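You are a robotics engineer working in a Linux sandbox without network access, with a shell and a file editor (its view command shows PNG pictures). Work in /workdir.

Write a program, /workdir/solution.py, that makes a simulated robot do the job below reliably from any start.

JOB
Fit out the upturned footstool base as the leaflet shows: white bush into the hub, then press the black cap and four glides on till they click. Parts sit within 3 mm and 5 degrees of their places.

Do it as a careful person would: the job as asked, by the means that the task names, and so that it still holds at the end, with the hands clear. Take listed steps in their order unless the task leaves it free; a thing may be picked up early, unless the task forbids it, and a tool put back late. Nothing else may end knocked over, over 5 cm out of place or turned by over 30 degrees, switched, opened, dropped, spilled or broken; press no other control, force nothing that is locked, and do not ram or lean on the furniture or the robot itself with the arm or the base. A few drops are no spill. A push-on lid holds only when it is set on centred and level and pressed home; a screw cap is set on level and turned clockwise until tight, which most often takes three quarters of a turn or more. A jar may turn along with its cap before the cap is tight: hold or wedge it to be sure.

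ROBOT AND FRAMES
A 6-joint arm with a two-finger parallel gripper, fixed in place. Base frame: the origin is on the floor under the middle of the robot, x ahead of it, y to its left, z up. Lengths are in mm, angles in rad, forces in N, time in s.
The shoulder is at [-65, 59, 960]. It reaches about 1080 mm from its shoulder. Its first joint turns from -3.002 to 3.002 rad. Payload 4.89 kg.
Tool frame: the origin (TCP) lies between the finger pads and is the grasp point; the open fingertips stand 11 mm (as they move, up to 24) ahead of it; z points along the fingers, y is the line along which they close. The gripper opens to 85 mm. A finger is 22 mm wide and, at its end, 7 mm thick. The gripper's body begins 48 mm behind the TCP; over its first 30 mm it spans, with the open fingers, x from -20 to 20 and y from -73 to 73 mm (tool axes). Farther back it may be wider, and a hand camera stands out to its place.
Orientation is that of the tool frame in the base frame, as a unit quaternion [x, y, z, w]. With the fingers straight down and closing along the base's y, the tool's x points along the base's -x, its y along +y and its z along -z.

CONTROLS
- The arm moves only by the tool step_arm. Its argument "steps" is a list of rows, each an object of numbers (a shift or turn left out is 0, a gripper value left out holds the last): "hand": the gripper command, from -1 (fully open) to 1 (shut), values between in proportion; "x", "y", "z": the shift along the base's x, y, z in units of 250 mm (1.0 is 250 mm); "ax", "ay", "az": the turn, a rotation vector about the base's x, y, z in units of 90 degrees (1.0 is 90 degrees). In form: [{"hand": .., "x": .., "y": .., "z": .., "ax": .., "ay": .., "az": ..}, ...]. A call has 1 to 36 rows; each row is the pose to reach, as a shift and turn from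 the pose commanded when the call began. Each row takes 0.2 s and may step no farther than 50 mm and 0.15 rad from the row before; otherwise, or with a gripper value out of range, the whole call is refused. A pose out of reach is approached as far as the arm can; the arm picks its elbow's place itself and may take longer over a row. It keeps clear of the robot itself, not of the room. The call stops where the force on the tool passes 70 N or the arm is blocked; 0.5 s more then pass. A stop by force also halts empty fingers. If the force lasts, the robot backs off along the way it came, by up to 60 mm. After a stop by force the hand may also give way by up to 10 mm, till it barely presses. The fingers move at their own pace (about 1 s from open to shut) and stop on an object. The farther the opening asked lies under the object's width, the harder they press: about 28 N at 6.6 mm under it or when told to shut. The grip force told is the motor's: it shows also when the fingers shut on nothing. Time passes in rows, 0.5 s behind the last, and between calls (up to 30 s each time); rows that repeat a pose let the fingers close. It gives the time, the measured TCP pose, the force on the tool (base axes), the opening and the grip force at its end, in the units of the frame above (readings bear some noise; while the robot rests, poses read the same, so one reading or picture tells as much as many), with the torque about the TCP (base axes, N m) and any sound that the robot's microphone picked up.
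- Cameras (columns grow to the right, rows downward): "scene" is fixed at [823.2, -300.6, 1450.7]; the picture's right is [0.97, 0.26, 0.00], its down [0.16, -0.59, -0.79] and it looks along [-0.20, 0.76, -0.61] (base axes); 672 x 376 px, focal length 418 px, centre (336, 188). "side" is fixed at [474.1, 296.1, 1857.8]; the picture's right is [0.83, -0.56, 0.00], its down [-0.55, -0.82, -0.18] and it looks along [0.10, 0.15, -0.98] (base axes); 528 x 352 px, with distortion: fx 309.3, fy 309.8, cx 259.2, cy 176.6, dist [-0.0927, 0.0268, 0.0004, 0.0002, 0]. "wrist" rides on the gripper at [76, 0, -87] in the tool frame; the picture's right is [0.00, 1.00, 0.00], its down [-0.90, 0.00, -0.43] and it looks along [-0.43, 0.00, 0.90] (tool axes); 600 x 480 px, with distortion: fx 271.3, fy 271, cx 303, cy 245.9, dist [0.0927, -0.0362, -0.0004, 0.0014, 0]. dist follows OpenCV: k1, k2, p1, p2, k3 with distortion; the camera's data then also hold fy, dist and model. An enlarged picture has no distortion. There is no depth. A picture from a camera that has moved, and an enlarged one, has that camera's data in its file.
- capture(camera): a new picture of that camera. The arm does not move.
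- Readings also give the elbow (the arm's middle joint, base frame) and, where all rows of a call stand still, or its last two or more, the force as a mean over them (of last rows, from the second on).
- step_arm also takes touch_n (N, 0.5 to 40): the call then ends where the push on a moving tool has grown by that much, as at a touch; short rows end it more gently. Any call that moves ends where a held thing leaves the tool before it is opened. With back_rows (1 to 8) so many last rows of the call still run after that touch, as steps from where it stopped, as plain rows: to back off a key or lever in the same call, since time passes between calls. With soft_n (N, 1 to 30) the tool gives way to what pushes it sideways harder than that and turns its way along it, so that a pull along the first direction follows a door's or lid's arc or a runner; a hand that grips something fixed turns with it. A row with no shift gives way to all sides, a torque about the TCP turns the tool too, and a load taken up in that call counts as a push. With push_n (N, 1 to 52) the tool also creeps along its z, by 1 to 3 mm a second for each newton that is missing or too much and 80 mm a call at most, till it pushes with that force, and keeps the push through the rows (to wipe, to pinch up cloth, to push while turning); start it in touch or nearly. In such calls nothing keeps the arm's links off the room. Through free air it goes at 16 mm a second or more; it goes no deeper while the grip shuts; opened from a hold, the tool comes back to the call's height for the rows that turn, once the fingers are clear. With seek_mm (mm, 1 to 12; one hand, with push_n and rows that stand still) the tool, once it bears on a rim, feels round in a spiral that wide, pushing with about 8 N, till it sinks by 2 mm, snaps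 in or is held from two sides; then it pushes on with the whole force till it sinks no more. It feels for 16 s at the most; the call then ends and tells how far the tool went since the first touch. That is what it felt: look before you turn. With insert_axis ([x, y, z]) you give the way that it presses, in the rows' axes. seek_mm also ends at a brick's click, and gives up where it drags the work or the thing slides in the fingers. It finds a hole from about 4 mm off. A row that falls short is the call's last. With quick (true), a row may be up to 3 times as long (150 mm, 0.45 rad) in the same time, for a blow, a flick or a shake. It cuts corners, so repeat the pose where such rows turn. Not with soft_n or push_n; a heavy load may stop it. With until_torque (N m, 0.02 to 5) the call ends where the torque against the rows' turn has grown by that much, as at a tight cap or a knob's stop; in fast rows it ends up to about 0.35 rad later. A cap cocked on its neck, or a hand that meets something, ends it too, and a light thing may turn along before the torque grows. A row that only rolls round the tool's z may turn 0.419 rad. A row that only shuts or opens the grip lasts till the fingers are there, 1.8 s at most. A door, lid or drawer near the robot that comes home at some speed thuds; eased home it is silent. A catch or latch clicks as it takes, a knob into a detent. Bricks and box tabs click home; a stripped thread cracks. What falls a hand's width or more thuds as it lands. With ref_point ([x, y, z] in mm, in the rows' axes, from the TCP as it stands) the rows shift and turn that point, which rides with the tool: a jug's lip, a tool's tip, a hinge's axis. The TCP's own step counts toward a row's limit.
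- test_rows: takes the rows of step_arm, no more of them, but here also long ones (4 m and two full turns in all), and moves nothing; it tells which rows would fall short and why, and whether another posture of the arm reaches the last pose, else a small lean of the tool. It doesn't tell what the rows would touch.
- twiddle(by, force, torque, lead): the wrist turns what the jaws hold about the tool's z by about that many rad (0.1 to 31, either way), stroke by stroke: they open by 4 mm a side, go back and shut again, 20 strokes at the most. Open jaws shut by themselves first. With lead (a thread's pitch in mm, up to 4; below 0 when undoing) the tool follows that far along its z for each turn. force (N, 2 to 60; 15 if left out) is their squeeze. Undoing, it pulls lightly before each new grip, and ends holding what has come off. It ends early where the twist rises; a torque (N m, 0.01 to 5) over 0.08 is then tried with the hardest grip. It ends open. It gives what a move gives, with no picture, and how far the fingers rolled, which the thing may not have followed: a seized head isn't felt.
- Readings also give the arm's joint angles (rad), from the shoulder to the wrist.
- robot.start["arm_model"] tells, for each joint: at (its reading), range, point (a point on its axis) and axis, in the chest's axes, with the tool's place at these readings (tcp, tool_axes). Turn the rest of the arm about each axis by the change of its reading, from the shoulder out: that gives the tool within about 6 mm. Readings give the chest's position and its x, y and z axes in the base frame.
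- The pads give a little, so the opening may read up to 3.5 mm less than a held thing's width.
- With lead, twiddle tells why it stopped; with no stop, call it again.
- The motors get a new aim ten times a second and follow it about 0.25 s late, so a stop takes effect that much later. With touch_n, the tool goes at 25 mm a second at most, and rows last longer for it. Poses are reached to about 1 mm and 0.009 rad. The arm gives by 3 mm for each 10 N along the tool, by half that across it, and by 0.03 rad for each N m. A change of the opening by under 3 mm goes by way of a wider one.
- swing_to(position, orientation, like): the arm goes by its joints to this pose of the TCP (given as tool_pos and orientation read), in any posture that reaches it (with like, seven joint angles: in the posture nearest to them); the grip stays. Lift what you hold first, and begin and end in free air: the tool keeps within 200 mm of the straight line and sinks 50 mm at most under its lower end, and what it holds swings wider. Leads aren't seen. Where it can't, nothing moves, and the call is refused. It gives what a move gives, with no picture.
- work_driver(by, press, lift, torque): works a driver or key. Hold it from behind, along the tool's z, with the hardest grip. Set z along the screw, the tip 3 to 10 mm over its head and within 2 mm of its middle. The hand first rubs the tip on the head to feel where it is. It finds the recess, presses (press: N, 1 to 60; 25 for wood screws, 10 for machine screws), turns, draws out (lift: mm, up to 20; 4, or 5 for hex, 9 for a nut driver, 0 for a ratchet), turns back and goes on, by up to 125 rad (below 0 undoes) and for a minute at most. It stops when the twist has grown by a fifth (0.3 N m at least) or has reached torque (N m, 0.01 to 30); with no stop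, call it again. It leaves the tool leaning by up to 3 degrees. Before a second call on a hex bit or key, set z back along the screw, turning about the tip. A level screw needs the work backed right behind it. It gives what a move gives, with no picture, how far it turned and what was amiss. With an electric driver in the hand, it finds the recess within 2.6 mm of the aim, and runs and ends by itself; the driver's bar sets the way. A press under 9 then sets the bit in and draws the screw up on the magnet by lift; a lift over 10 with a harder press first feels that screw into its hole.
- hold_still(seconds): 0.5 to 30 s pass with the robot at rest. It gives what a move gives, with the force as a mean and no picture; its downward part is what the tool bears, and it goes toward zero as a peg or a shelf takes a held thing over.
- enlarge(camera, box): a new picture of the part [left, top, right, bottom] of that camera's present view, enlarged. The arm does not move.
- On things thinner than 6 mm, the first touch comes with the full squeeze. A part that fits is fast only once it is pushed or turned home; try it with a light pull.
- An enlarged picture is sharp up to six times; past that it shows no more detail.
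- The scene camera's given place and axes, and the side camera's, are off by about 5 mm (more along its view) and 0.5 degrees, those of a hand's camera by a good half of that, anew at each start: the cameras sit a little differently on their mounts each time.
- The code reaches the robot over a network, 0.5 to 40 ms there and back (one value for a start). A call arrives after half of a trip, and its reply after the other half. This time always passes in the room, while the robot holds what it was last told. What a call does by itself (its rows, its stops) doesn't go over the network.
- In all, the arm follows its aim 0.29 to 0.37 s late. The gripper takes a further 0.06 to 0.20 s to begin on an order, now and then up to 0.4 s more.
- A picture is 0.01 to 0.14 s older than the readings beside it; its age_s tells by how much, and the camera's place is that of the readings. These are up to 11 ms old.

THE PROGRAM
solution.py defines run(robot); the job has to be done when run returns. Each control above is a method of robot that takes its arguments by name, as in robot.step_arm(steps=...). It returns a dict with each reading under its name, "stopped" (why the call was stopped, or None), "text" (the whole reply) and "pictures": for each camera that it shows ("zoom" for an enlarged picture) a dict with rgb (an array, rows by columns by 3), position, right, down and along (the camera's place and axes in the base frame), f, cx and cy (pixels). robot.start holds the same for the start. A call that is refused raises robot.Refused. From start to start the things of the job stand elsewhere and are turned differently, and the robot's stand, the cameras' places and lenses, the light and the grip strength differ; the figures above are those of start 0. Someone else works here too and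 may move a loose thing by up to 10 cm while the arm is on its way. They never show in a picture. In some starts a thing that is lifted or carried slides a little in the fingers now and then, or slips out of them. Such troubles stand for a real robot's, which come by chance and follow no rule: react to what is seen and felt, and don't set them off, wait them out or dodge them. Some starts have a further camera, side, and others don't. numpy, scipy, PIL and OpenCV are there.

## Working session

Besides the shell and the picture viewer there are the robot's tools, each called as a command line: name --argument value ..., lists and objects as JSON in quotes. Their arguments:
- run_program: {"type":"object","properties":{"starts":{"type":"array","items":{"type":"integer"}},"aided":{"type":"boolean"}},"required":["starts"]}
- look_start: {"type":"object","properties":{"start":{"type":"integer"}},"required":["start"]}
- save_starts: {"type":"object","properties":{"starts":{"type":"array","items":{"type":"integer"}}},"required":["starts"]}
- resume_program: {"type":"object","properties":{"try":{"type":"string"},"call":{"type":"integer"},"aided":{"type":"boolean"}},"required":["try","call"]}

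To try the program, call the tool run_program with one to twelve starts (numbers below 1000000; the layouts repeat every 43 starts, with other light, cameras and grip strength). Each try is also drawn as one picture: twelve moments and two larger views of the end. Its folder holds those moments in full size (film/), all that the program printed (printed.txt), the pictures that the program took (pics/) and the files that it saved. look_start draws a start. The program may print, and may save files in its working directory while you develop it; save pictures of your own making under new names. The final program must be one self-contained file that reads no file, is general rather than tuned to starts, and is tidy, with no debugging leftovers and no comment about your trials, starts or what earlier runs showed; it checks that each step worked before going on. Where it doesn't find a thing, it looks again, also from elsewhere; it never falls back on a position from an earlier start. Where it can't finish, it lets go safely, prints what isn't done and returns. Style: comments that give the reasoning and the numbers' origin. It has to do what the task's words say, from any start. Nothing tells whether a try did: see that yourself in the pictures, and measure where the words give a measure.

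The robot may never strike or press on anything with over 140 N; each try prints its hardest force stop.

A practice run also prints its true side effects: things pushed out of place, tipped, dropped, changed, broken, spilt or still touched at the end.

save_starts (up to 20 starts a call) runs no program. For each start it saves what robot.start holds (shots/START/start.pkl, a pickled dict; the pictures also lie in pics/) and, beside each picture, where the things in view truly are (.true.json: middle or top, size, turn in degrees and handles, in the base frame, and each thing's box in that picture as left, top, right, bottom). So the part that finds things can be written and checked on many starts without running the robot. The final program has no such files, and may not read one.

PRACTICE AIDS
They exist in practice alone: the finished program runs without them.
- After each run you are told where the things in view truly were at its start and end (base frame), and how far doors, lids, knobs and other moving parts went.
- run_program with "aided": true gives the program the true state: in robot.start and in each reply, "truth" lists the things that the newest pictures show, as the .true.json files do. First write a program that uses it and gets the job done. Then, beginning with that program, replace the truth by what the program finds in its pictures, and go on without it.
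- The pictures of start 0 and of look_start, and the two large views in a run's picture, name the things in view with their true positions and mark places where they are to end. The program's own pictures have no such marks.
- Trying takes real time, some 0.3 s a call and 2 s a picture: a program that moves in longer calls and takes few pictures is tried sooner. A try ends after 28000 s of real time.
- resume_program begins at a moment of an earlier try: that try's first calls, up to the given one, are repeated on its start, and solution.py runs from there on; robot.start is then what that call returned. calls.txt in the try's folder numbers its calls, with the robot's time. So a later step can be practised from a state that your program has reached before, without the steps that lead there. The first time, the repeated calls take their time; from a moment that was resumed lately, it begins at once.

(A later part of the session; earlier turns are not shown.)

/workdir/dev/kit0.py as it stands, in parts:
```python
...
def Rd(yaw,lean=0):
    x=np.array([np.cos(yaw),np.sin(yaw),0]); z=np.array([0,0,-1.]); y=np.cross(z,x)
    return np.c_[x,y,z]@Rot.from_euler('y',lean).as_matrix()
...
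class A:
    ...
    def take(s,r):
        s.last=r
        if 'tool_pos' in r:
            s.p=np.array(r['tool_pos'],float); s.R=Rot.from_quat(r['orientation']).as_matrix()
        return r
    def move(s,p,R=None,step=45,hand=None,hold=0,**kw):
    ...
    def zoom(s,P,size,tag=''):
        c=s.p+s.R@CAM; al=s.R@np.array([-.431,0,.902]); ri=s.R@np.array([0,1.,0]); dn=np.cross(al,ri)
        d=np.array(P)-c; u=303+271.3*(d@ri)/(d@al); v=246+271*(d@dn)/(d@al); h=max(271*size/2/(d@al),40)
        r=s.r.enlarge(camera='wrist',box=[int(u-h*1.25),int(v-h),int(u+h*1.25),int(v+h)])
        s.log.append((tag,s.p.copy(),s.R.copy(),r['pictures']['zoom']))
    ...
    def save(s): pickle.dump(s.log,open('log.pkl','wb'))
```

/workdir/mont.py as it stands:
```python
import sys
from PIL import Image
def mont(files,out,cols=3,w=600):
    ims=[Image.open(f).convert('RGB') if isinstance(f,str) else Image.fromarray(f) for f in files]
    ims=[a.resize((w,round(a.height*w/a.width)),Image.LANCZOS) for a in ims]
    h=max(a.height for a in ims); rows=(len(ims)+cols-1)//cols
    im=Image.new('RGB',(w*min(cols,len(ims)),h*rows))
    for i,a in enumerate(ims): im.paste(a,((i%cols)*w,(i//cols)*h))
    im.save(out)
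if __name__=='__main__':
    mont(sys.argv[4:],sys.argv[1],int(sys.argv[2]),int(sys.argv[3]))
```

run_program --starts '[0,1,9,17,28,8]' --aided true

```text
start 0: the program ran to its end; ended at 21 s after 36 calls; force stops 0; side effects: none; picture: runs/005_start0/film.png
truly, at the start (base frame, mm): white hub bush middle [398.0, 572.0, 763.0], turned -116.0 degrees; black post cap middle [752.0, 147.0, 758.0], turned -68.0 degrees; grey foot glide middle [471.0, 670.0, 751.0], turned 3.0 degrees; grey foot glide middle [573.0, 689.0, 762.0], turned -68.0 degrees; grey foot glide middle [725.0, 188.0, 762.0], turned 122.0 degrees; grey foot glide middle [683.0, 141.0, 751.0], turned -3.0 degrees
truly, at the end (base frame, mm): white hub bush middle [398.0, 572.0, 763.0], turned -116.0 degrees; black post cap middle [752.0, 147.0, 758.0], turned -68.0 degrees; grey foot glide middle [471.0, 670.0, 751.0], turned 3.0 degrees; grey foot glide middle [573.0, 689.0, 762.0], turned -68.0 degrees; grey foot glide middle [725.0, 188.0, 762.0], turned 122.0 degrees; grey foot glide middle [683.0, 141.0, 751.0], turned -3.0 degrees; footstool base middle [665.0, 410.0, 799.0], turned -45.0 degrees; footstool job board middle [665.0, 410.0, 753.0], turned -45.0 degrees; footstool leaflet middle [959.0, 574.0, 873.0], turned -44.0 degrees
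move [ 500  400 1050] err [-1.2 -1.3 -0.2] rot [-0.0008  0.0018 -0.0014] F [0.0, -0.2, -0.2] w 85.3 None []
time_s: 2.7
tool_pos: [498.8, 398.7, 1049.8]
orientation: [-0.382, 0.924, 0.0, -0.001]
force: [0.0, -0.2, -0.2]
moment: [-0.04, -0.02, 0.0]
grip_width: 85.3
grasp_force: 0.0
joint angles: [0.51, 0.225, 0.0, 1.559, 1.78, 1.571, -0.274]
elbow: [138.4, 51.6, 1372.7]
joints allow a turn about the tool's z of: [3.316, -2.793]
chest position: [0.1, -0.2, 960.0]
chest axes: [[1.0, -0.0001, 0.0], [0.0001, 1.0, 0.0], [0.0, 0.0, 1.0]]
move [ 686.2  431.2 1018.8] err [-4.1  -0.7   1.39] rot [ 0.013  -0.0156  0.0041] F [0.4, -0.7, -0.1] w 85.3 None []
move [ 627.3  372.3 1013.6] err [-0.81  0.99 -1.2 ] rot [-0.0008  0.0018 -0.0014] F [-0.5, -0.2, -0.4] w 85.3 None []
move [569.7 314.7 965.6] err [-0.78 -0.58  1.33] rot [-0.0007  0.0029  0.0009] F [-0.1, -0.2, -0.1] w 85.3 None []
move [ 691.2  363.6 1013.6] err [-0.13  1.   -2.8 ] rot [0.0027 0.0007 0.    ] F [0.8, 0.5, -0.1] w 85.3 None []
move [ 618.6  436.2 1013.6] err [0.4  0.07 3.  ] rot [ 0.0039 -0.001  -0.0011] F [-0.8, -0.5, -0.2] w 85.3 None []
move [ 716.7  422.9 1013.6] err [-8.72 -0.57 -1.2 ] rot [2.000e-03 2.000e-04 2.432e-01] F [0.0, 0.3, 0.4] w 85.3 None []
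move [ 691.2  363.6 1013.6] err [16.87 57.8  -0.4 ] rot [ 0.0076 -0.0045  1.5369] F [0.2, 0.0, 0.0] w 85.3 None []

start 1: the program ran to its end; ended at 16 s after 11 calls; force stops 0; side effects: none; picture: runs/005_start1/film.png
truly, at the start (base frame, mm): white hub bush middle [494.0, 811.0, 763.0], turned 137.0 degrees; black post cap middle [786.0, 271.0, 758.0], turned 20.0 degrees; grey foot glide middle [375.0, 645.0, 763.0], turned 45.0 degrees; grey foot glide middle [409.0, 718.0, 762.0], turned 78.0 degrees; grey foot glide middle [852.0, 282.0, 751.0], turned -90.0 degrees; grey foot glide middle [873.0, 453.0, 762.0], turned -5.0 degrees
truly, at the end (base frame, mm): white hub bush middle [494.0, 811.0, 763.0], turned 137.0 degrees; black post cap middle [786.0, 271.0, 758.0], turned 20.0 degrees; grey foot glide middle [375.0, 645.0, 763.0], turned 45.0 degrees; grey foot glide middle [409.0, 718.0, 762.0], turned 78.0 degrees; grey foot glide middle [852.0, 282.0, 751.0], turned -90.0 degrees; grey foot glide middle [873.0, 453.0, 762.0], turned -5.0 degrees; footstool base middle [629.0, 516.0, 799.0], turned -45.0 degrees; footstool job board middle [629.0, 516.0, 753.0], turned -45.0 degrees
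move [ 500  400 1050] err [-0.4 -0.7 -2.2] rot [-0.0015  0.0037  0.0023] F [1.0, -0.2, 0.3] w 85.2 None []
time_s: 2.5
tool_pos: [499.6, 399.3, 1047.8]
orientation: [-0.384, 0.924, 0.0, -0.002]
force: [1.0, -0.2, 0.3]
moment: [0.0, 0.02, -0.03]
grip_width: 85.2
grasp_force: 0.1
joint angles: [0.51, 0.229, 0.0, 1.557, 1.782, 1.569, -0.278]
elbow: [138.7, 53.9, 1373.1]
joints allow a turn about the tool's z of: [3.316, -2.793]
chest position: [-0.1, -0.0, 960.2]
chest axes: [[1.0, -0.0001, -0.0001], [0.0001, 1.0, 0.0], [0.0001, 0.0, 1.0]]
move [396.5 666.5 971.8] err [-1.32 -2.12  0.56] rot [-0.0027 -0.0068  0.0003] F [-0.1, -0.7, 0.4] w 85.2 None []
move [396.5 666.5 881.8] err [1.72 0.72 0.36] rot [ 0.0041  0.0023 -0.0022] F [0.0, 0.0, -0.4] w 85.2 None []
move [358.6 628.6 883.5] err [-0.24  2.06  0.74] rot [ 0.0008 -0.0018  0.0005] F [-0.8, 0.0, -0.3] w 85.2 None []
move [386.4 624.9 883.5] err [0.12 0.03 0.54] rot [-0.0065 -0.0032  0.    ] F [0.7, 0.3, 0.2] w 85.2 None []
move [354.9 656.4 883.5] err [ 0.83 -0.28 -0.26] rot [-0.003  -0.0034  0.0009] F [-0.1, -0.1, -1.1] w 85.2 None []
move [ 355.7  656.1 1003.2] err [ 0.5 -0.8 -0.7] rot [-0.      0.      0.0019] F [0.9, -0.7, -1.2] w 85.2 None []

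start 9: the program ran to its end; ended at 15 s after 11 calls; force stops 0; side effects: none; picture: runs/005_start9/film.png
truly, at the start (base frame, mm): white hub bush middle [517.0, 650.0, 757.0], turned 141.0 degrees; black post cap middle [911.0, 155.0, 758.0], turned -42.0 degrees; grey foot glide middle [412.0, 356.0, 762.0], turned -169.0 degrees; grey foot glide middle [582.0, 583.0, 762.0], turned -178.0 degrees; grey foot glide middle [915.0, 280.0, 762.0], turned -128.0 degrees; grey foot glide middle [799.0, 215.0, 762.0], turned 39.0 degrees; footstool base middle [665.0, 339.0, 799.0], turned -45.0 degrees
truly, at the end (base frame, mm): white hub bush middle [517.0, 650.0, 757.0], turned 141.0 degrees; black post cap middle [911.0, 155.0, 758.0], turned -42.0 degrees; grey foot glide middle [412.0, 356.0, 762.0], turned -169.0 degrees; grey foot glide middle [582.0, 583.0, 762.0], turned -178.0 degrees; grey foot glide middle [915.0, 280.0, 762.0], turned -128.0 degrees; grey foot glide middle [799.0, 215.0, 762.0], turned 39.0 degrees; footstool base middle [665.0, 339.0, 799.0], turned -45.0 degrees; footstool job board middle [665.0, 339.0, 753.0], turned -45.0 degrees
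move [ 500  400 1050] err [-0.9  0.4  0.1] rot [-0.0026  0.0011 -0.0014] F [-0.7, 0.2, -0.5] w 85.1 None []
time_s: 1.9
tool_pos: [499.1, 400.4, 1050.1]
orientation: [-0.382, 0.924, -0.001, -0.001]
force: [-0.7, 0.2, -0.5]
moment: [0.0, 0.02, 0.0]
grip_width: 85.1
grasp_force: 0.1
joint angles: [0.511, 0.229, 0.0, 1.552, 1.775, 1.571, -0.272]
elbow: [140.9, 54.9, 1374.6]
joints allow a turn about the tool's z of: [3.316, -2.793]
chest position: [0.1, 0.0, 960.0]
chest axes: [[1.0, 0.0, -0.0001], [0.0, 1.0, 0.0], [0.0001, 0.0, 1.0]]
move [538.5 671.5 965.8] err [ -6.32 -42.92  13.56] rot [ 0.054  -0.0585 -0.0003] F [-0.7, -0.1, -0.4] w 85.1 None []
move [538.5 671.5 875.8] err [ -5.98 -36.98  79.26] rot [ 0.0496 -0.0429 -0.0013] F [-1.4, 0.5, 0.1] w 85.1 None []
move [500.6 633.6 877.5] err [ 0.76 -1.34  1.94] rot [-0.0071  0.0014 -0.0014] F [-0.1, -0.2, 0.0] w 85.1 None []
move [528.4 629.9 877.5] err [-0.78  0.63 -1.66] rot [0.006  0.0104 0.    ] F [-0.3, -0.8, 0.0] w 85.1 None []
move [496.9 661.4 877.5] err [-0.17  0.82  0.74] rot [0.001  0.0039 0.0028] F [0.6, 1.4, 0.4] w 85.1 None []
move [496.7 662.2 998.2] err [0.4 0.1 0.7] rot [ 0.0014 -0.0024  0.0024] F [0.2, -1.3, -0.3] w 85.1 None []

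start 17: the program ran to its end; ended at 15 s after 11 calls; force stops 0; side effects: none; picture: runs/005_start17/film.png
truly, at the start (base frame, mm): white hub bush middle [526.0, 617.0, 763.0], turned 32.0 degrees; black post cap middle [735.0, 59.0, 758.0], turned -26.0 degrees; grey foot glide middle [370.0, 400.0, 762.0], turned -114.0 degrees; grey foot glide middle [375.0, 490.0, 761.0], turned 47.0 degrees; grey foot glide middle [773.0, 254.0, 762.0], turned -147.0 degrees; grey foot glide middle [820.0, 170.0, 762.0], turned 37.0 degrees
truly, at the end (base frame, mm): white hub bush middle [526.0, 617.0, 763.0], turned 32.0 degrees; black post cap middle [735.0, 59.0, 758.0], turned -26.0 degrees; grey foot glide middle [370.0, 400.0, 762.0], turned -114.0 degrees; grey foot glide middle [375.0, 490.0, 761.0], turned 47.0 degrees; grey foot glide middle [773.0, 254.0, 762.0], turned -147.0 degrees; grey foot glide middle [820.0, 170.0, 762.0], turned 37.0 degrees; footstool base middle [594.0, 339.0, 799.0], turned -45.0 degrees; footstool job board middle [594.0, 339.0, 753.0], turned -45.0 degrees
move [ 500  400 1050] err [ 0.  -0.3 -1. ] rot [-0.0011 -0.0026 -0.0014] F [-0.1, 0.3, 0.4] w 85.3 None []
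time_s: 2.9
tool_pos: [500.0, 399.7, 1049.0]
orientation: [-0.382, 0.924, -0.001, 0.001]
force: [-0.1, 0.3, 0.4]
moment: [-0.01, -0.01, 0.0]
grip_width: 85.3
grasp_force: 0.0
joint angles: [0.511, 0.227, 0.0, 1.559, 1.789, 1.573, -0.272]
elbow: [139.2, 52.4, 1372.5]
joints allow a turn about the tool's z of: [3.316, -2.793]
chest position: [0.1, -0.2, 959.9]
chest axes: [[1.0, 0.0001, 0.0], [-0.0001, 1.0, 0.0], [0.0, 0.0, 1.0]]
move [396.5 511.5 969.8] err [-0.72  1.38  1.06] rot [-0.0029 -0.0001  0.002 ] F [-0.8, -0.2, -2.1] w 85.3 None []
move [396.5 511.5 879.8] err [ 0.12 -0.38 -0.24] rot [ 0.0063  0.0032 -0.0008] F [0.1, 0.6, -0.7] w 85.3 None []
move [358.6 473.6 881.5] err [ 0.66 -1.24  0.84] rot [-0.0034  0.0029 -0.0014] F [0.7, -0.6, 0.0] w 85.3 None []
move [386.4 469.9 881.5] err [-0.18  0.13 -1.36] rot [ 0.0035 -0.002   0.    ] F [-0.1, 0.7, 0.0] w 85.3 None []
move [354.9 501.4 881.5] err [0.13 0.32 1.04] rot [-0.0015 -0.0058  0.0009] F [-0.2, 0.0, -1.0] w 85.3 None []
move [ 355.   501.7 1002.5] err [0.8 0.1 0.3] rot [ 0.0019 -0.0005  0.0019] F [0.3, -0.3, 0.9] w 85.3 None []

start 28: the program ran to its end; ended at 31 s after 21 calls; force stops 0; side effects: none; picture: runs/005_start28/film.png
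truly, at the start (base frame, mm): white hub bush middle [422.0, 683.0, 752.0], turned 89.0 degrees; black post cap middle [921.0, 215.0, 754.0], turned 163.0 degrees; grey foot glide middle [570.0, 665.0, 762.0], turned 101.0 degrees; grey foot glide middle [337.0, 506.0, 762.0], turned 75.0 degrees; grey foot glide middle [846.0, 327.0, 762.0], turned 120.0 degrees; grey foot glide middle [907.0, 301.0, 762.0], turned 51.0 degrees; footstool base middle [629.0, 375.0, 799.0], turned -45.0 degrees
truly, at the end (base frame, mm): white hub bush middle [422.0, 683.0, 752.0], turned 89.0 degrees; black post cap middle [921.0, 215.0, 754.0], turned 163.0 degrees; grey foot glide middle [570.0, 665.0, 762.0], turned 101.0 degrees; grey foot glide middle [337.0, 506.0, 762.0], turned 75.0 degrees; grey foot glide middle [846.0, 327.0, 762.0], turned 120.0 degrees; grey foot glide middle [907.0, 301.0, 762.0], turned 51.0 degrees; footstool base middle [629.0, 375.0, 799.0], turned -45.0 degrees; footstool leaflet middle [868.0, 560.0, 873.0], turned -44.0 degrees; footstool job board middle [629.0, 375.0, 753.0], turned -45.0 degrees
move [ 500  400 1050] err [-1.3  1.2 -0.5] rot [0.0029 0.0034 0.0023] F [0.0, -0.3, 0.6] w 85.2 None []
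time_s: 2.1
tool_pos: [498.7, 401.2, 1049.5]
orientation: [-0.384, 0.924, 0.002, -0.001]
force: [0.0, -0.3, 0.6]
moment: [0.07, 0.02, -0.01]
grip_width: 85.2
grasp_force: 0.0
joint angles: [0.511, 0.227, 0.0, 1.555, 1.78, 1.566, -0.276]
elbow: [138.8, 51.1, 1373.2]
joints allow a turn about the tool's z of: [3.316, -2.793]
chest position: [-0.1, 0.1, 960.2]
chest axes: [[1.0, 0.0, 0.0], [0.0, 1.0, 0.0], [0.0, 0.0, 1.0]]
move [443.5 704.5 960.8] err [  3.58 -25.62   4.76] rot [ 0.0207 -0.0303  0.0018] F [0.1, -0.5, 1.4] w 85.2 None []
move [443.5 704.5 870.8] err [ 0.22 -1.68  0.26] rot [ 0.0049  0.0005 -0.002 ] F [-0.3, -0.3, -0.4] w 85.2 None []
move [405.6 666.6 872.5] err [-0.64  2.16  1.54] rot [-0.0026  0.0011 -0.004 ] F [-0.2, -0.9, 1.3] w 85.2 None []
move [433.4 662.9 872.5] err [-0.78  1.83 -0.26] rot [-0.0045  0.0003  0.0045] F [-0.2, -0.2, 0.2] w 85.2 None []
move [401.9 694.4 872.5] err [ 1.23 -1.08  0.04] rot [-0.0049 -0.0029 -0.0011] F [-0.5, -0.9, 0.9] w 85.2 None []
move [403.1 693.3 992.5] err [-1.  -0.1  3.7] rot [ 0.0019 -0.0005  0.0019] F [0.3, 0.7, -0.6] w 85.2 None []
move [942.5 236.5 962.8] err [-177.42  149.68    6.96] rot [ 0.0245 -0.1573 -0.4163] F [-0.9, 0.6, -0.3] w 85.2 None []
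move [942.5 236.5 872.8] err [-171.68  142.02   92.46] rot [ 0.0219 -0.1573 -0.3989] F [0.0, 0.0, 0.5] w 85.2 None []
move [904.6 198.6 874.5] err [ 0.46 -1.04  1.74] rot [0.0025 0.0097 0.0005] F [0.1, -0.3, 0.7] w 85.2 None []
move [932.4 194.9 874.5] err [-1.28  0.03 -2.36] rot [ 0.0017 -0.001  -0.0027] F [-0.4, 0.2, -0.2] w 85.2 None []
move [900.9 226.4 874.5] err [2.03 0.02 0.64] rot [-0.0058  0.0015 -0.003 ] F [0.0, -0.3, 0.7] w 85.2 None []
move [902.9 226.4 995.1] err [-1.6 -1.7  0.8] rot [ 0.0014 -0.0024  0.0019] F [1.4, -0.6, 0.1] w 85.2 None []

start 8: the program ran to its end; ended at 16 s after 11 calls; force stops 0; side effects: none; picture: runs/005_start8/film.png
truly, at the start (base frame, mm): white hub bush middle [441.0, 694.0, 763.0], turned -57.0 degrees; black post cap middle [718.0, 210.0, 758.0], turned -66.0 degrees; grey foot glide middle [315.0, 511.0, 762.0], turned -152.0 degrees; grey foot glide middle [332.0, 623.0, 762.0], turned 141.0 degrees; grey foot glide middle [742.0, 116.0, 751.0], turned 127.0 degrees; grey foot glide middle [722.0, 303.0, 762.0], turned 148.0 degrees; footstool base middle [559.0, 445.0, 799.0], turned -45.0 degrees; footstool job board middle [559.0, 445.0, 753.0], turned -45.0 degrees
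truly, at the end (base frame, mm): white hub bush middle [441.0, 694.0, 763.0], turned -57.0 degrees; black post cap middle [718.0, 210.0, 758.0], turned -66.0 degrees; grey foot glide middle [315.0, 511.0, 762.0], turned -152.0 degrees; grey foot glide middle [332.0, 623.0, 762.0], turned 141.0 degrees; grey foot glide middle [742.0, 116.0, 751.0], turned 127.0 degrees; grey foot glide middle [722.0, 303.0, 762.0], turned 148.0 degrees; footstool base middle [559.0, 445.0, 799.0], turned -45.0 degrees; footstool job board middle [559.0, 445.0, 753.0], turned -45.0 degrees
move [ 500  400 1050] err [ 1.  -0.6  1.4] rot [0.0048 0.0041 0.0005] F [-0.3, -0.2, 0.7] w 85.0 None []
time_s: 2.0
tool_pos: [501.0, 399.4, 1051.4]
orientation: [-0.383, 0.924, 0.003, -0.001]
force: [-0.3, -0.2, 0.7]
moment: [-0.01, 0.0, -0.01]
grip_width: 85.0
grasp_force: 0.1
joint angles: [0.508, 0.229, 0.0, 1.55, 1.777, 1.566, -0.278]
elbow: [141.2, 51.1, 1371.7]
joints allow a turn about the tool's z of: [3.316, -2.793]
chest position: [0.0, 0.2, 960.1]
chest axes: [[1.0, -0.0001, 0.0], [0.0001, 1.0, 0.0], [0.0, 0.0, 1.0]]
move [763.5 137.5 959.8] err [-2.62 -1.22 -3.24] rot [-0.0024 -0.0041  0.0063] F [-0.7, 0.1, 0.5] w 85.0 None []
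move [763.5 137.5 869.8] err [0.52 1.12 1.26] rot [-0.005   0.0028 -0.0027] F [-0.3, 0.1, 0.0] w 85.0 None []
move [725.6  99.6 871.5] err [0.66 0.16 0.64] rot [ 0.0034 -0.0029 -0.004 ] F [-0.9, -0.5, 0.4] w 85.0 None []
move [753.4  95.9 871.5] err [-0.38  0.23 -1.06] rot [0.0003 0.0045 0.0062] F [-0.6, 0.2, -0.2] w 85.0 None []
move [721.9 127.4 871.5] err [1.13 0.42 1.34] rot [-0.0009  0.0044 -0.0074] F [-0.4, 0.6, -0.8] w 85.0 None []
move [723.  127.8 992.8] err [-1.7 -0.5  1.7] rot [-0.0024 -0.0014  0.0019] F [-0.6, 0.2, 0.8] w 85.0 None []
```

```bash
cd /workdir; ls runs/005_start1; python3 -c "
import pickle; from mont import mont
ims=[]
for s in (1,17,8,9,28):
    L=pickle.load(open(f'runs/005_start{s}/log.pkl','rb')); ims+=[l[3]['rgb'] for l in L]
mont(ims,'pics/a.png',4,420)
L=pickle.load(open(f'runs/005_start0/log.pkl','rb'))
mont([l[3]['rgb'] for l in L[4:20]],'pics/b.png',4,420)
"
```

```text
calls.txt
film
film.png
log.pkl
pics
printed.txt
solution.py
```

View /workdir/pics/a.png

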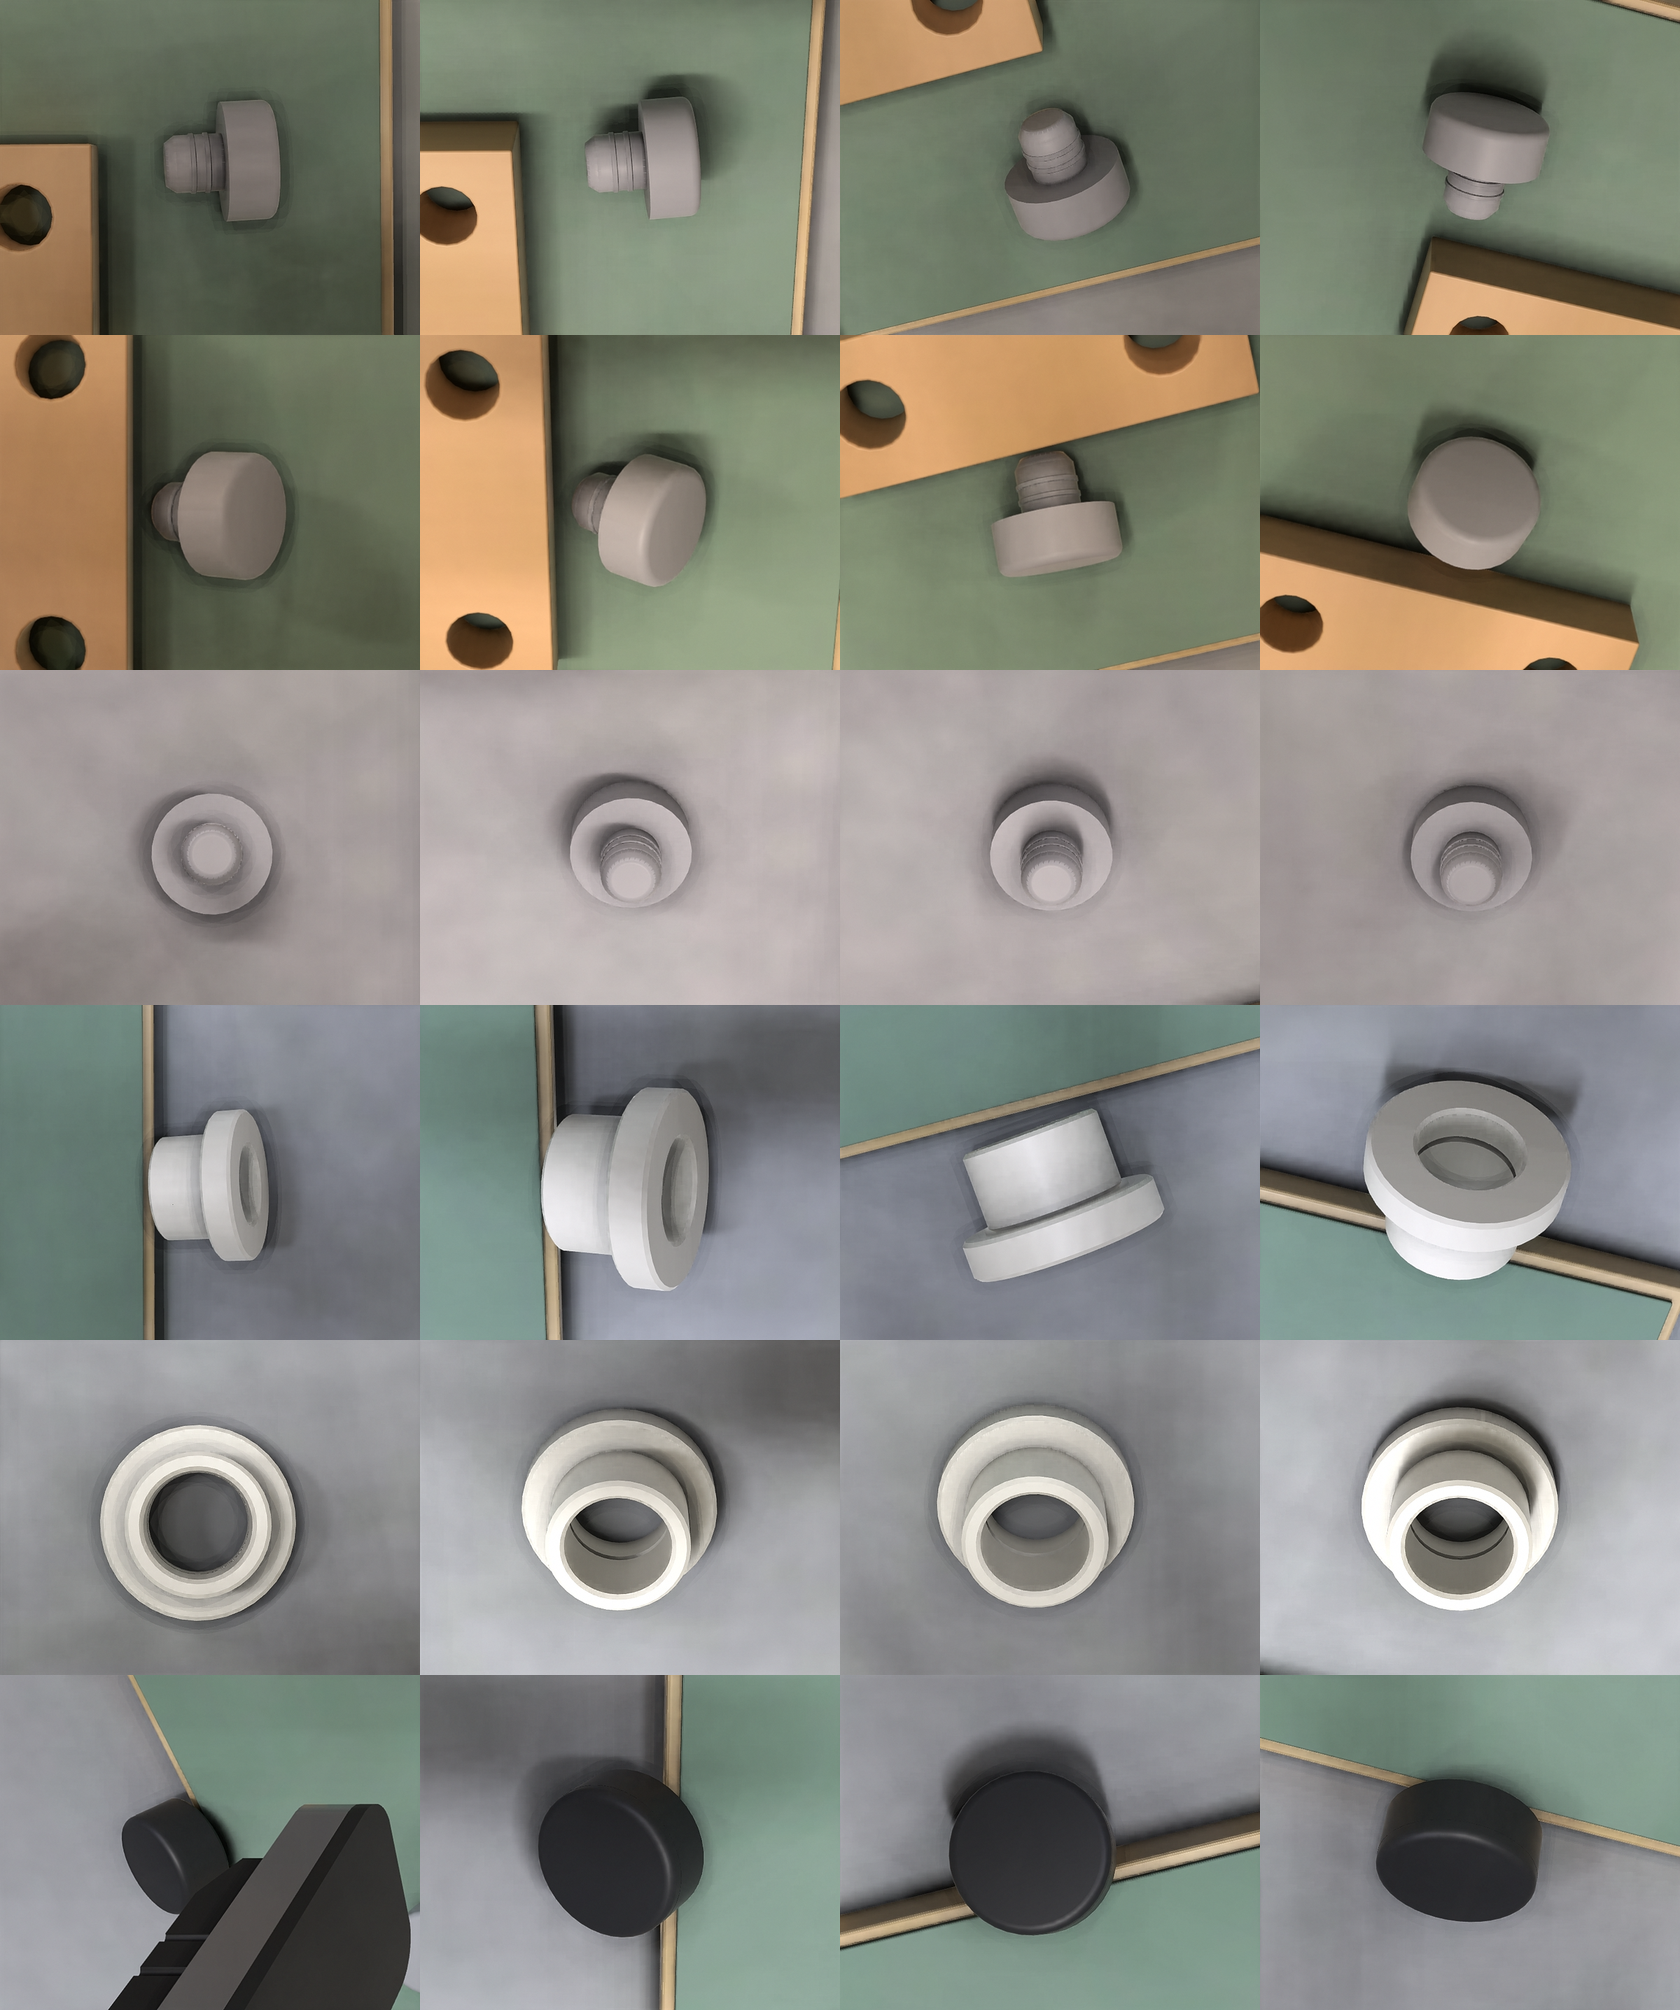

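View /workdir/pics/b.png

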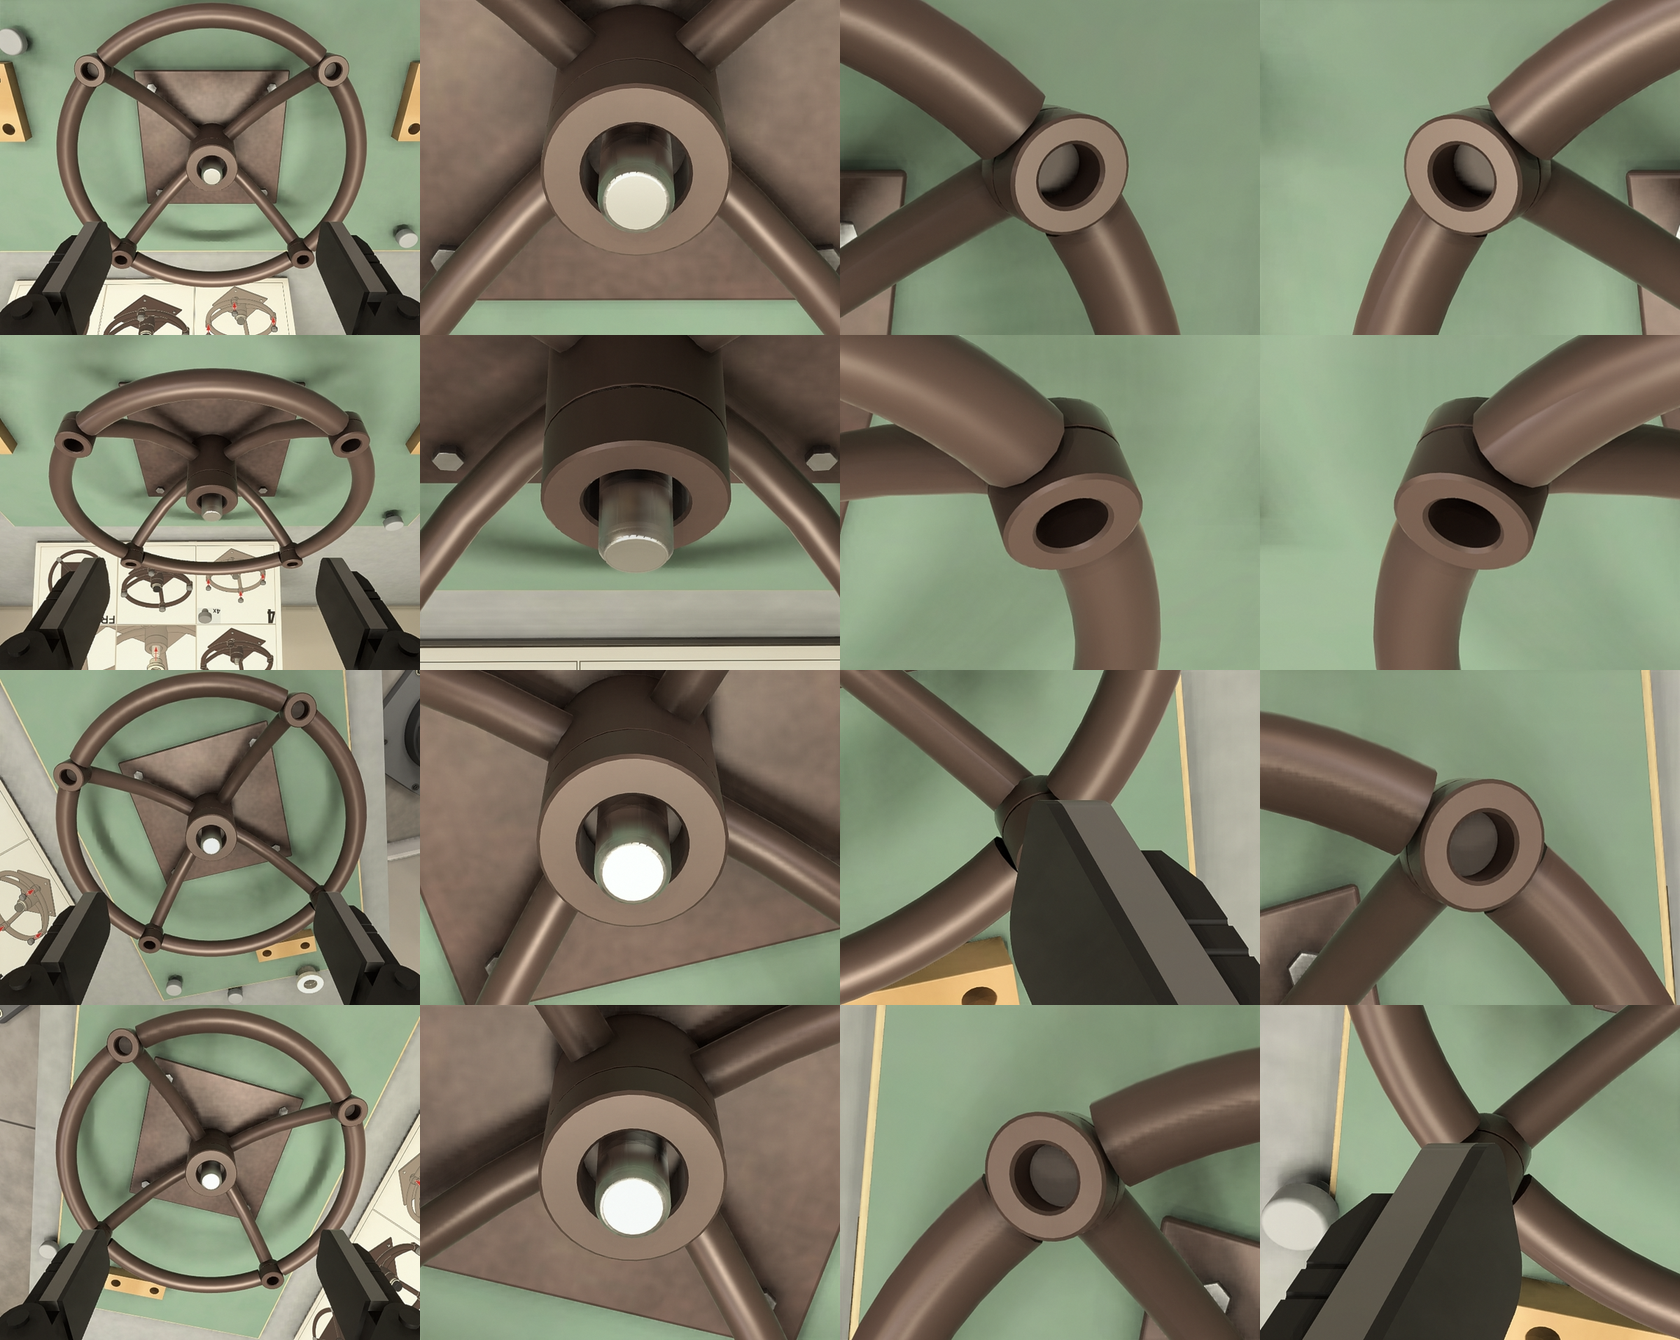

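```bash
cd /workdir; cat > dev/meas.py <<'E'
import numpy as np, cv2, pickle
from scipy.spatial.transform import Rotation as Rot
from scipy.optimize import least_squares
from scipy.ndimage import map_coordinates
def unit(v): return v/np.linalg.norm(v,axis=-1,keepdims=True)
class V:
    def __init__(s,p):
        s.rgb=p['rgb']; s.pos=np.array(p['position'],float); s.A=np.array([p['right'],p['down'],p['along']],float); s.f=p['f']; s.c=np.array([p['cx'],p['cy']])
        s.im=cv2.GaussianBlur(s.rgb.astype(np.float32),(0,0),1.0)
    def proj(s,P,cal=np.zeros(6)):
        q=((P-s.pos)@s.A.T-cal[:3])@Rot.from_rotvec(cal[3:]).as_matrix()
        return q[...,:2]/q[...,2:]*s.f+s.c
    def edge(s,uv,n,rng):
        t=np.arange(-rng-1,rng+1.01,.5); g=(uv[:,None]+t[None,:,None]*n[:,None]).astype(np.float32)
        pr=cv2.remap(s.im,g[...,0],g[...,1],cv2.INTER_LINEAR,borderMode=cv2.BORDER_REPLICATE)
        d=np.linalg.norm(pr[:,4:]-pr[:,:-4],axis=2); t=t[2:-2]
        k=np.argmax(d*np.exp(-.5*(t/rng)**2),1).clip(1,len(t)-2); i=np.arange(len(k))
        a,b,c=d[i,k-1],d[i,k],d[i,k+1]; ok=(b>=a)&(b>=c)&(b>5)&(uv[:,0]>5)&(uv[:,1]>5)&(uv[:,0]<595)&(uv[:,1]<474)
        return t[k]+.25*(a-c)/np.minimum(a-2*b+c,-1e-6),ok
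E
cat > dev/m1.py <<'E'
from meas import *
import sys; sys.path.insert(0,'..')
from mont import mont
L=pickle.load(open('../runs/005_start0/log.pkl','rb'))
views=[(l[0],V(l[3])) for l in L if l[0]!='base']
th=np.linspace(0,2*np.pi,60,endpoint=False); U=np.c_[np.cos(th),np.sin(th),0*th]
names='bx by yaw R zs rsi rso zh rhi rho zp rp'.split()
x=np.r_[665,410,0,135,848,7.2,13.2,822,14.5,24,838,8, np.zeros(6)]
def circ(x,tag):
    bx,by,yaw,R,zs,rsi,rso,zh,rhi,rho,zp,rp=x[:12]
    if tag=='hub': return [np.array([bx,by,z])+r*U for z,r in ((zh,rhi),(zh,rho),(zp,rp))]
    a=yaw+{'s0':np.pi,'s1':-np.pi/2}[tag]
    return [np.array([bx+R*np.cos(a),by+R*np.sin(a),zs])+r*U for r in (rsi,rso)]
def draw(x):
    out=[]
    for tag,v in views[:12]:
        im=v.rgb.copy()
        for C in circ(x,tag):
            for u in v.proj(C,x[12:]): cv2.circle(im,(int(round(u[0])),int(round(u[1]))),1,(0,255,255),-1)
        out.append(im[90:390,130:470])
    mont(out,'../pics/a.png',6,300)
for it,rng in enumerate([25,25,20,20,15,15,10,10,8,6,4,3,3,3]):
    obs=[]
    for tag,v in views:
        for k,C in enumerate(circ(x,tag)):
            uv=v.proj(C,x[12:]); t=unit(np.roll(uv,-1,0)-np.roll(uv,1,0)); n=np.c_[t[:,1],-t[:,0]]
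            d,ok=v.edge(uv,n,rng); obs.append((tag,v,k,n,uv+d[:,None]*n,ok))
    def res(y):
        return np.concatenate([((v.proj(circ(y,tag)[k],y[12:])-q)*n).sum(1)[ok] for tag,v,k,n,q,ok in obs])
    r=least_squares(res,x,loss='cauchy',f_scale=rng/4,x_scale='jac',max_nfev=6); x=r.x
print(dict(zip(names,np.round(x,2).tolist())),x[12:],np.median(abs(r.fun)),len(r.fun)); draw(x)
E
cd dev; time python3 m1.py
```

```text
{'bx': 665.05, 'by': 410.94, 'yaw': -0.0, 'R': 135.74, 'zs': 847.52, 'rsi': 7.2, 'rso': 11.59, 'zh': 826.07, 'rhi': 15.19, 'rho': 24.73, 'zp': 841.81, 'rp': 8.0} [-7.00277120e-01 -3.52083400e+00 -2.74406729e+00 -4.01977958e-03
  1.21193791e-03  3.00810981e-05] 0.4111400047817638 1836
real	0m12.968s
user	0m19.067s
sys	0m0.283s
```

View /workdir/pics/a.png

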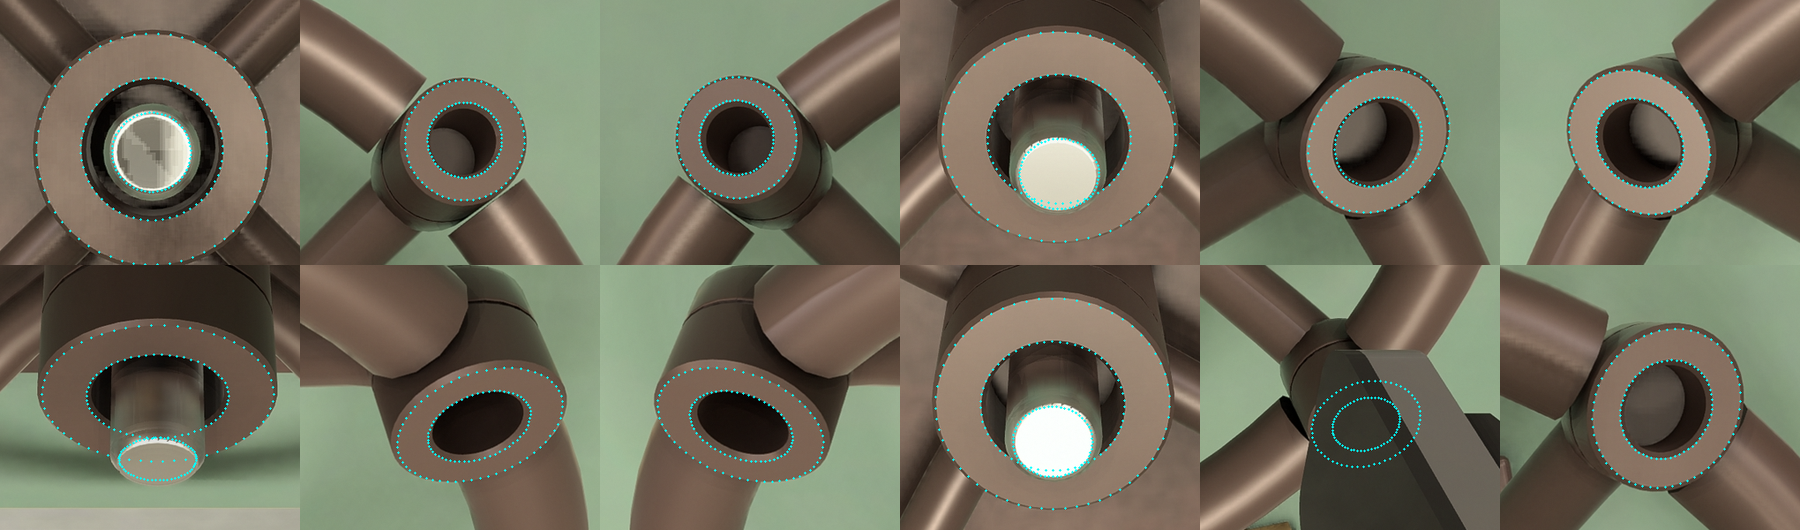

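```bash
cd /workdir; cat dev/kit0.py > solution.py; cat >> solution.py <<'E'
F=open('dbg.txt','w')
def print(*a): F.write(' '.join(map(str,a))+'\n'); F.flush()
def rel(a,d,n=1,hold=0,**kw):
    d=np.array(d,float)/250
    rows=[dict(hand=a.hand,x=d[0]*i/n,y=d[1]*i/n,z=d[2]*i/n) for i in list(range(1,n+1))+[n]*hold]
    p0=a.p.copy(); r=a.take(a.r.step_arm(steps=rows,**kw))
    known=('time_s','tool_pos','orientation','force:','moment','grip_w','grasp_f','joint','elbow','chest')
    print('rel',np.round(d*250,2),kw,'->',a.p,np.round(a.p-p0,1),np.round(a.R[:2,2],4),'F',r['force'],r['moment'],'w',r['grip_width'],r['grasp_force'],r['stopped'],[l for l in r['text'].split('\n') if not l.startswith(known)])
    return r
def exact(a,p,R):
    a.move(p,R)
    for i in range(3): rel(a,np.array(p)-a.p)
def run(robot):
    a=A(robot); y=np.radians(225); R=Rd(y)
    a.move([500,400,1050],R)
    print(list(a.last))
    rel(a,[0,0,0],1,3)
    a.move([725,188,950],R); 
    robot.enlarge(camera='scene',box=[230,30,480,300])
    a.move([725,188,950],Rd(y+1.3)); 
    robot.enlarge(camera='scene',box=[230,30,480,300])
    a.hand=1
    exact(a,[800,260,800],R); rel(a,[0,0,-40],8,touch_n=3); rel(a,[0,0,20])
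    a.hand=0; rel(a,[0,0,0],1,3); rel(a,[0,0,-40],8,touch_n=3); rel(a,[0,0,60],2)
    exact(a,[725,188,830],R); exact(a,[725,188,785.5],R); a.zoom([725,188,765],70,'pre')
    a.hand=1; rel(a,[0,0,0],1,0); rel(a,[0,0,0],1,2); a.zoom([725,188,765],70,'held')
    rel(a,[0,0,120],4); a.zoom(a.p+[0,0,-20],70,'held')
    S=np.array([664.7,410.1-136,848])
    exact(a,S+[0,0,50],R); a.zoom(S+[0,0,10],90,'hover')
    rel(a,[0,0,-35],18,touch_n=4); a.zoom(S+[0,0,10],70,'in')
    for i in range(2): rel(a,[0,0,-1.5],1,1)
    a.hand=0; rel(a,[0,0,0],1,1); rel(a,[0,0,25],2); a.hand=1; rel(a,[0,0,0],1,1); a.zoom(S+[0,0,10],70,'rel')
    rel(a,[0,0,-35],18,touch_n=4)
    for i in range(8):
        r=rel(a,[0,0,-1.5],1,1)
        if r['force'][2]>40: break
    a.zoom(S+[0,0,10],70,'pressed');robot.enlarge(camera='scene',box=[260,150,430,280])
    rel(a,[0,0,60],2); a.zoom(S+[0,0,10],70,'done')
    a.save()
E
```

```text
(no output)
```

run_program --starts '[0]' --aided true

```text
start 0: the program ran to its end; ended at 59 s after 55 calls; force stops 0; side effects: none; picture: runs/006_start0/film.png
truly, at the start (base frame, mm): white hub bush middle [398.0, 572.0, 763.0], turned -116.0 degrees; black post cap middle [752.0, 147.0, 758.0], turned -68.0 degrees; grey foot glide middle [471.0, 670.0, 751.0], turned 3.0 degrees; grey foot glide middle [573.0, 689.0, 762.0], turned -68.0 degrees; grey foot glide middle [725.0, 188.0, 762.0], turned 122.0 degrees; grey foot glide middle [683.0, 141.0, 751.0], turned -3.0 degrees
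truly, at the end (base frame, mm): white hub bush middle [398.0, 572.0, 763.0], turned -116.0 degrees; black post cap middle [752.0, 147.0, 758.0], turned -68.0 degrees; grey foot glide middle [471.0, 670.0, 751.0], turned 3.0 degrees; grey foot glide middle [573.0, 689.0, 762.0], turned -68.0 degrees; grey foot glide middle [665.0, 273.0, 847.0], turned 126.0 degrees; grey foot glide middle [683.0, 141.0, 751.0], turned -3.0 degrees; footstool base middle [665.0, 410.0, 799.0], turned -45.0 degrees; footstool job board middle [665.0, 410.0, 753.0], turned -45.0 degrees; footstool leaflet middle [959.0, 574.0, 873.0], turned -44.0 degrees
```

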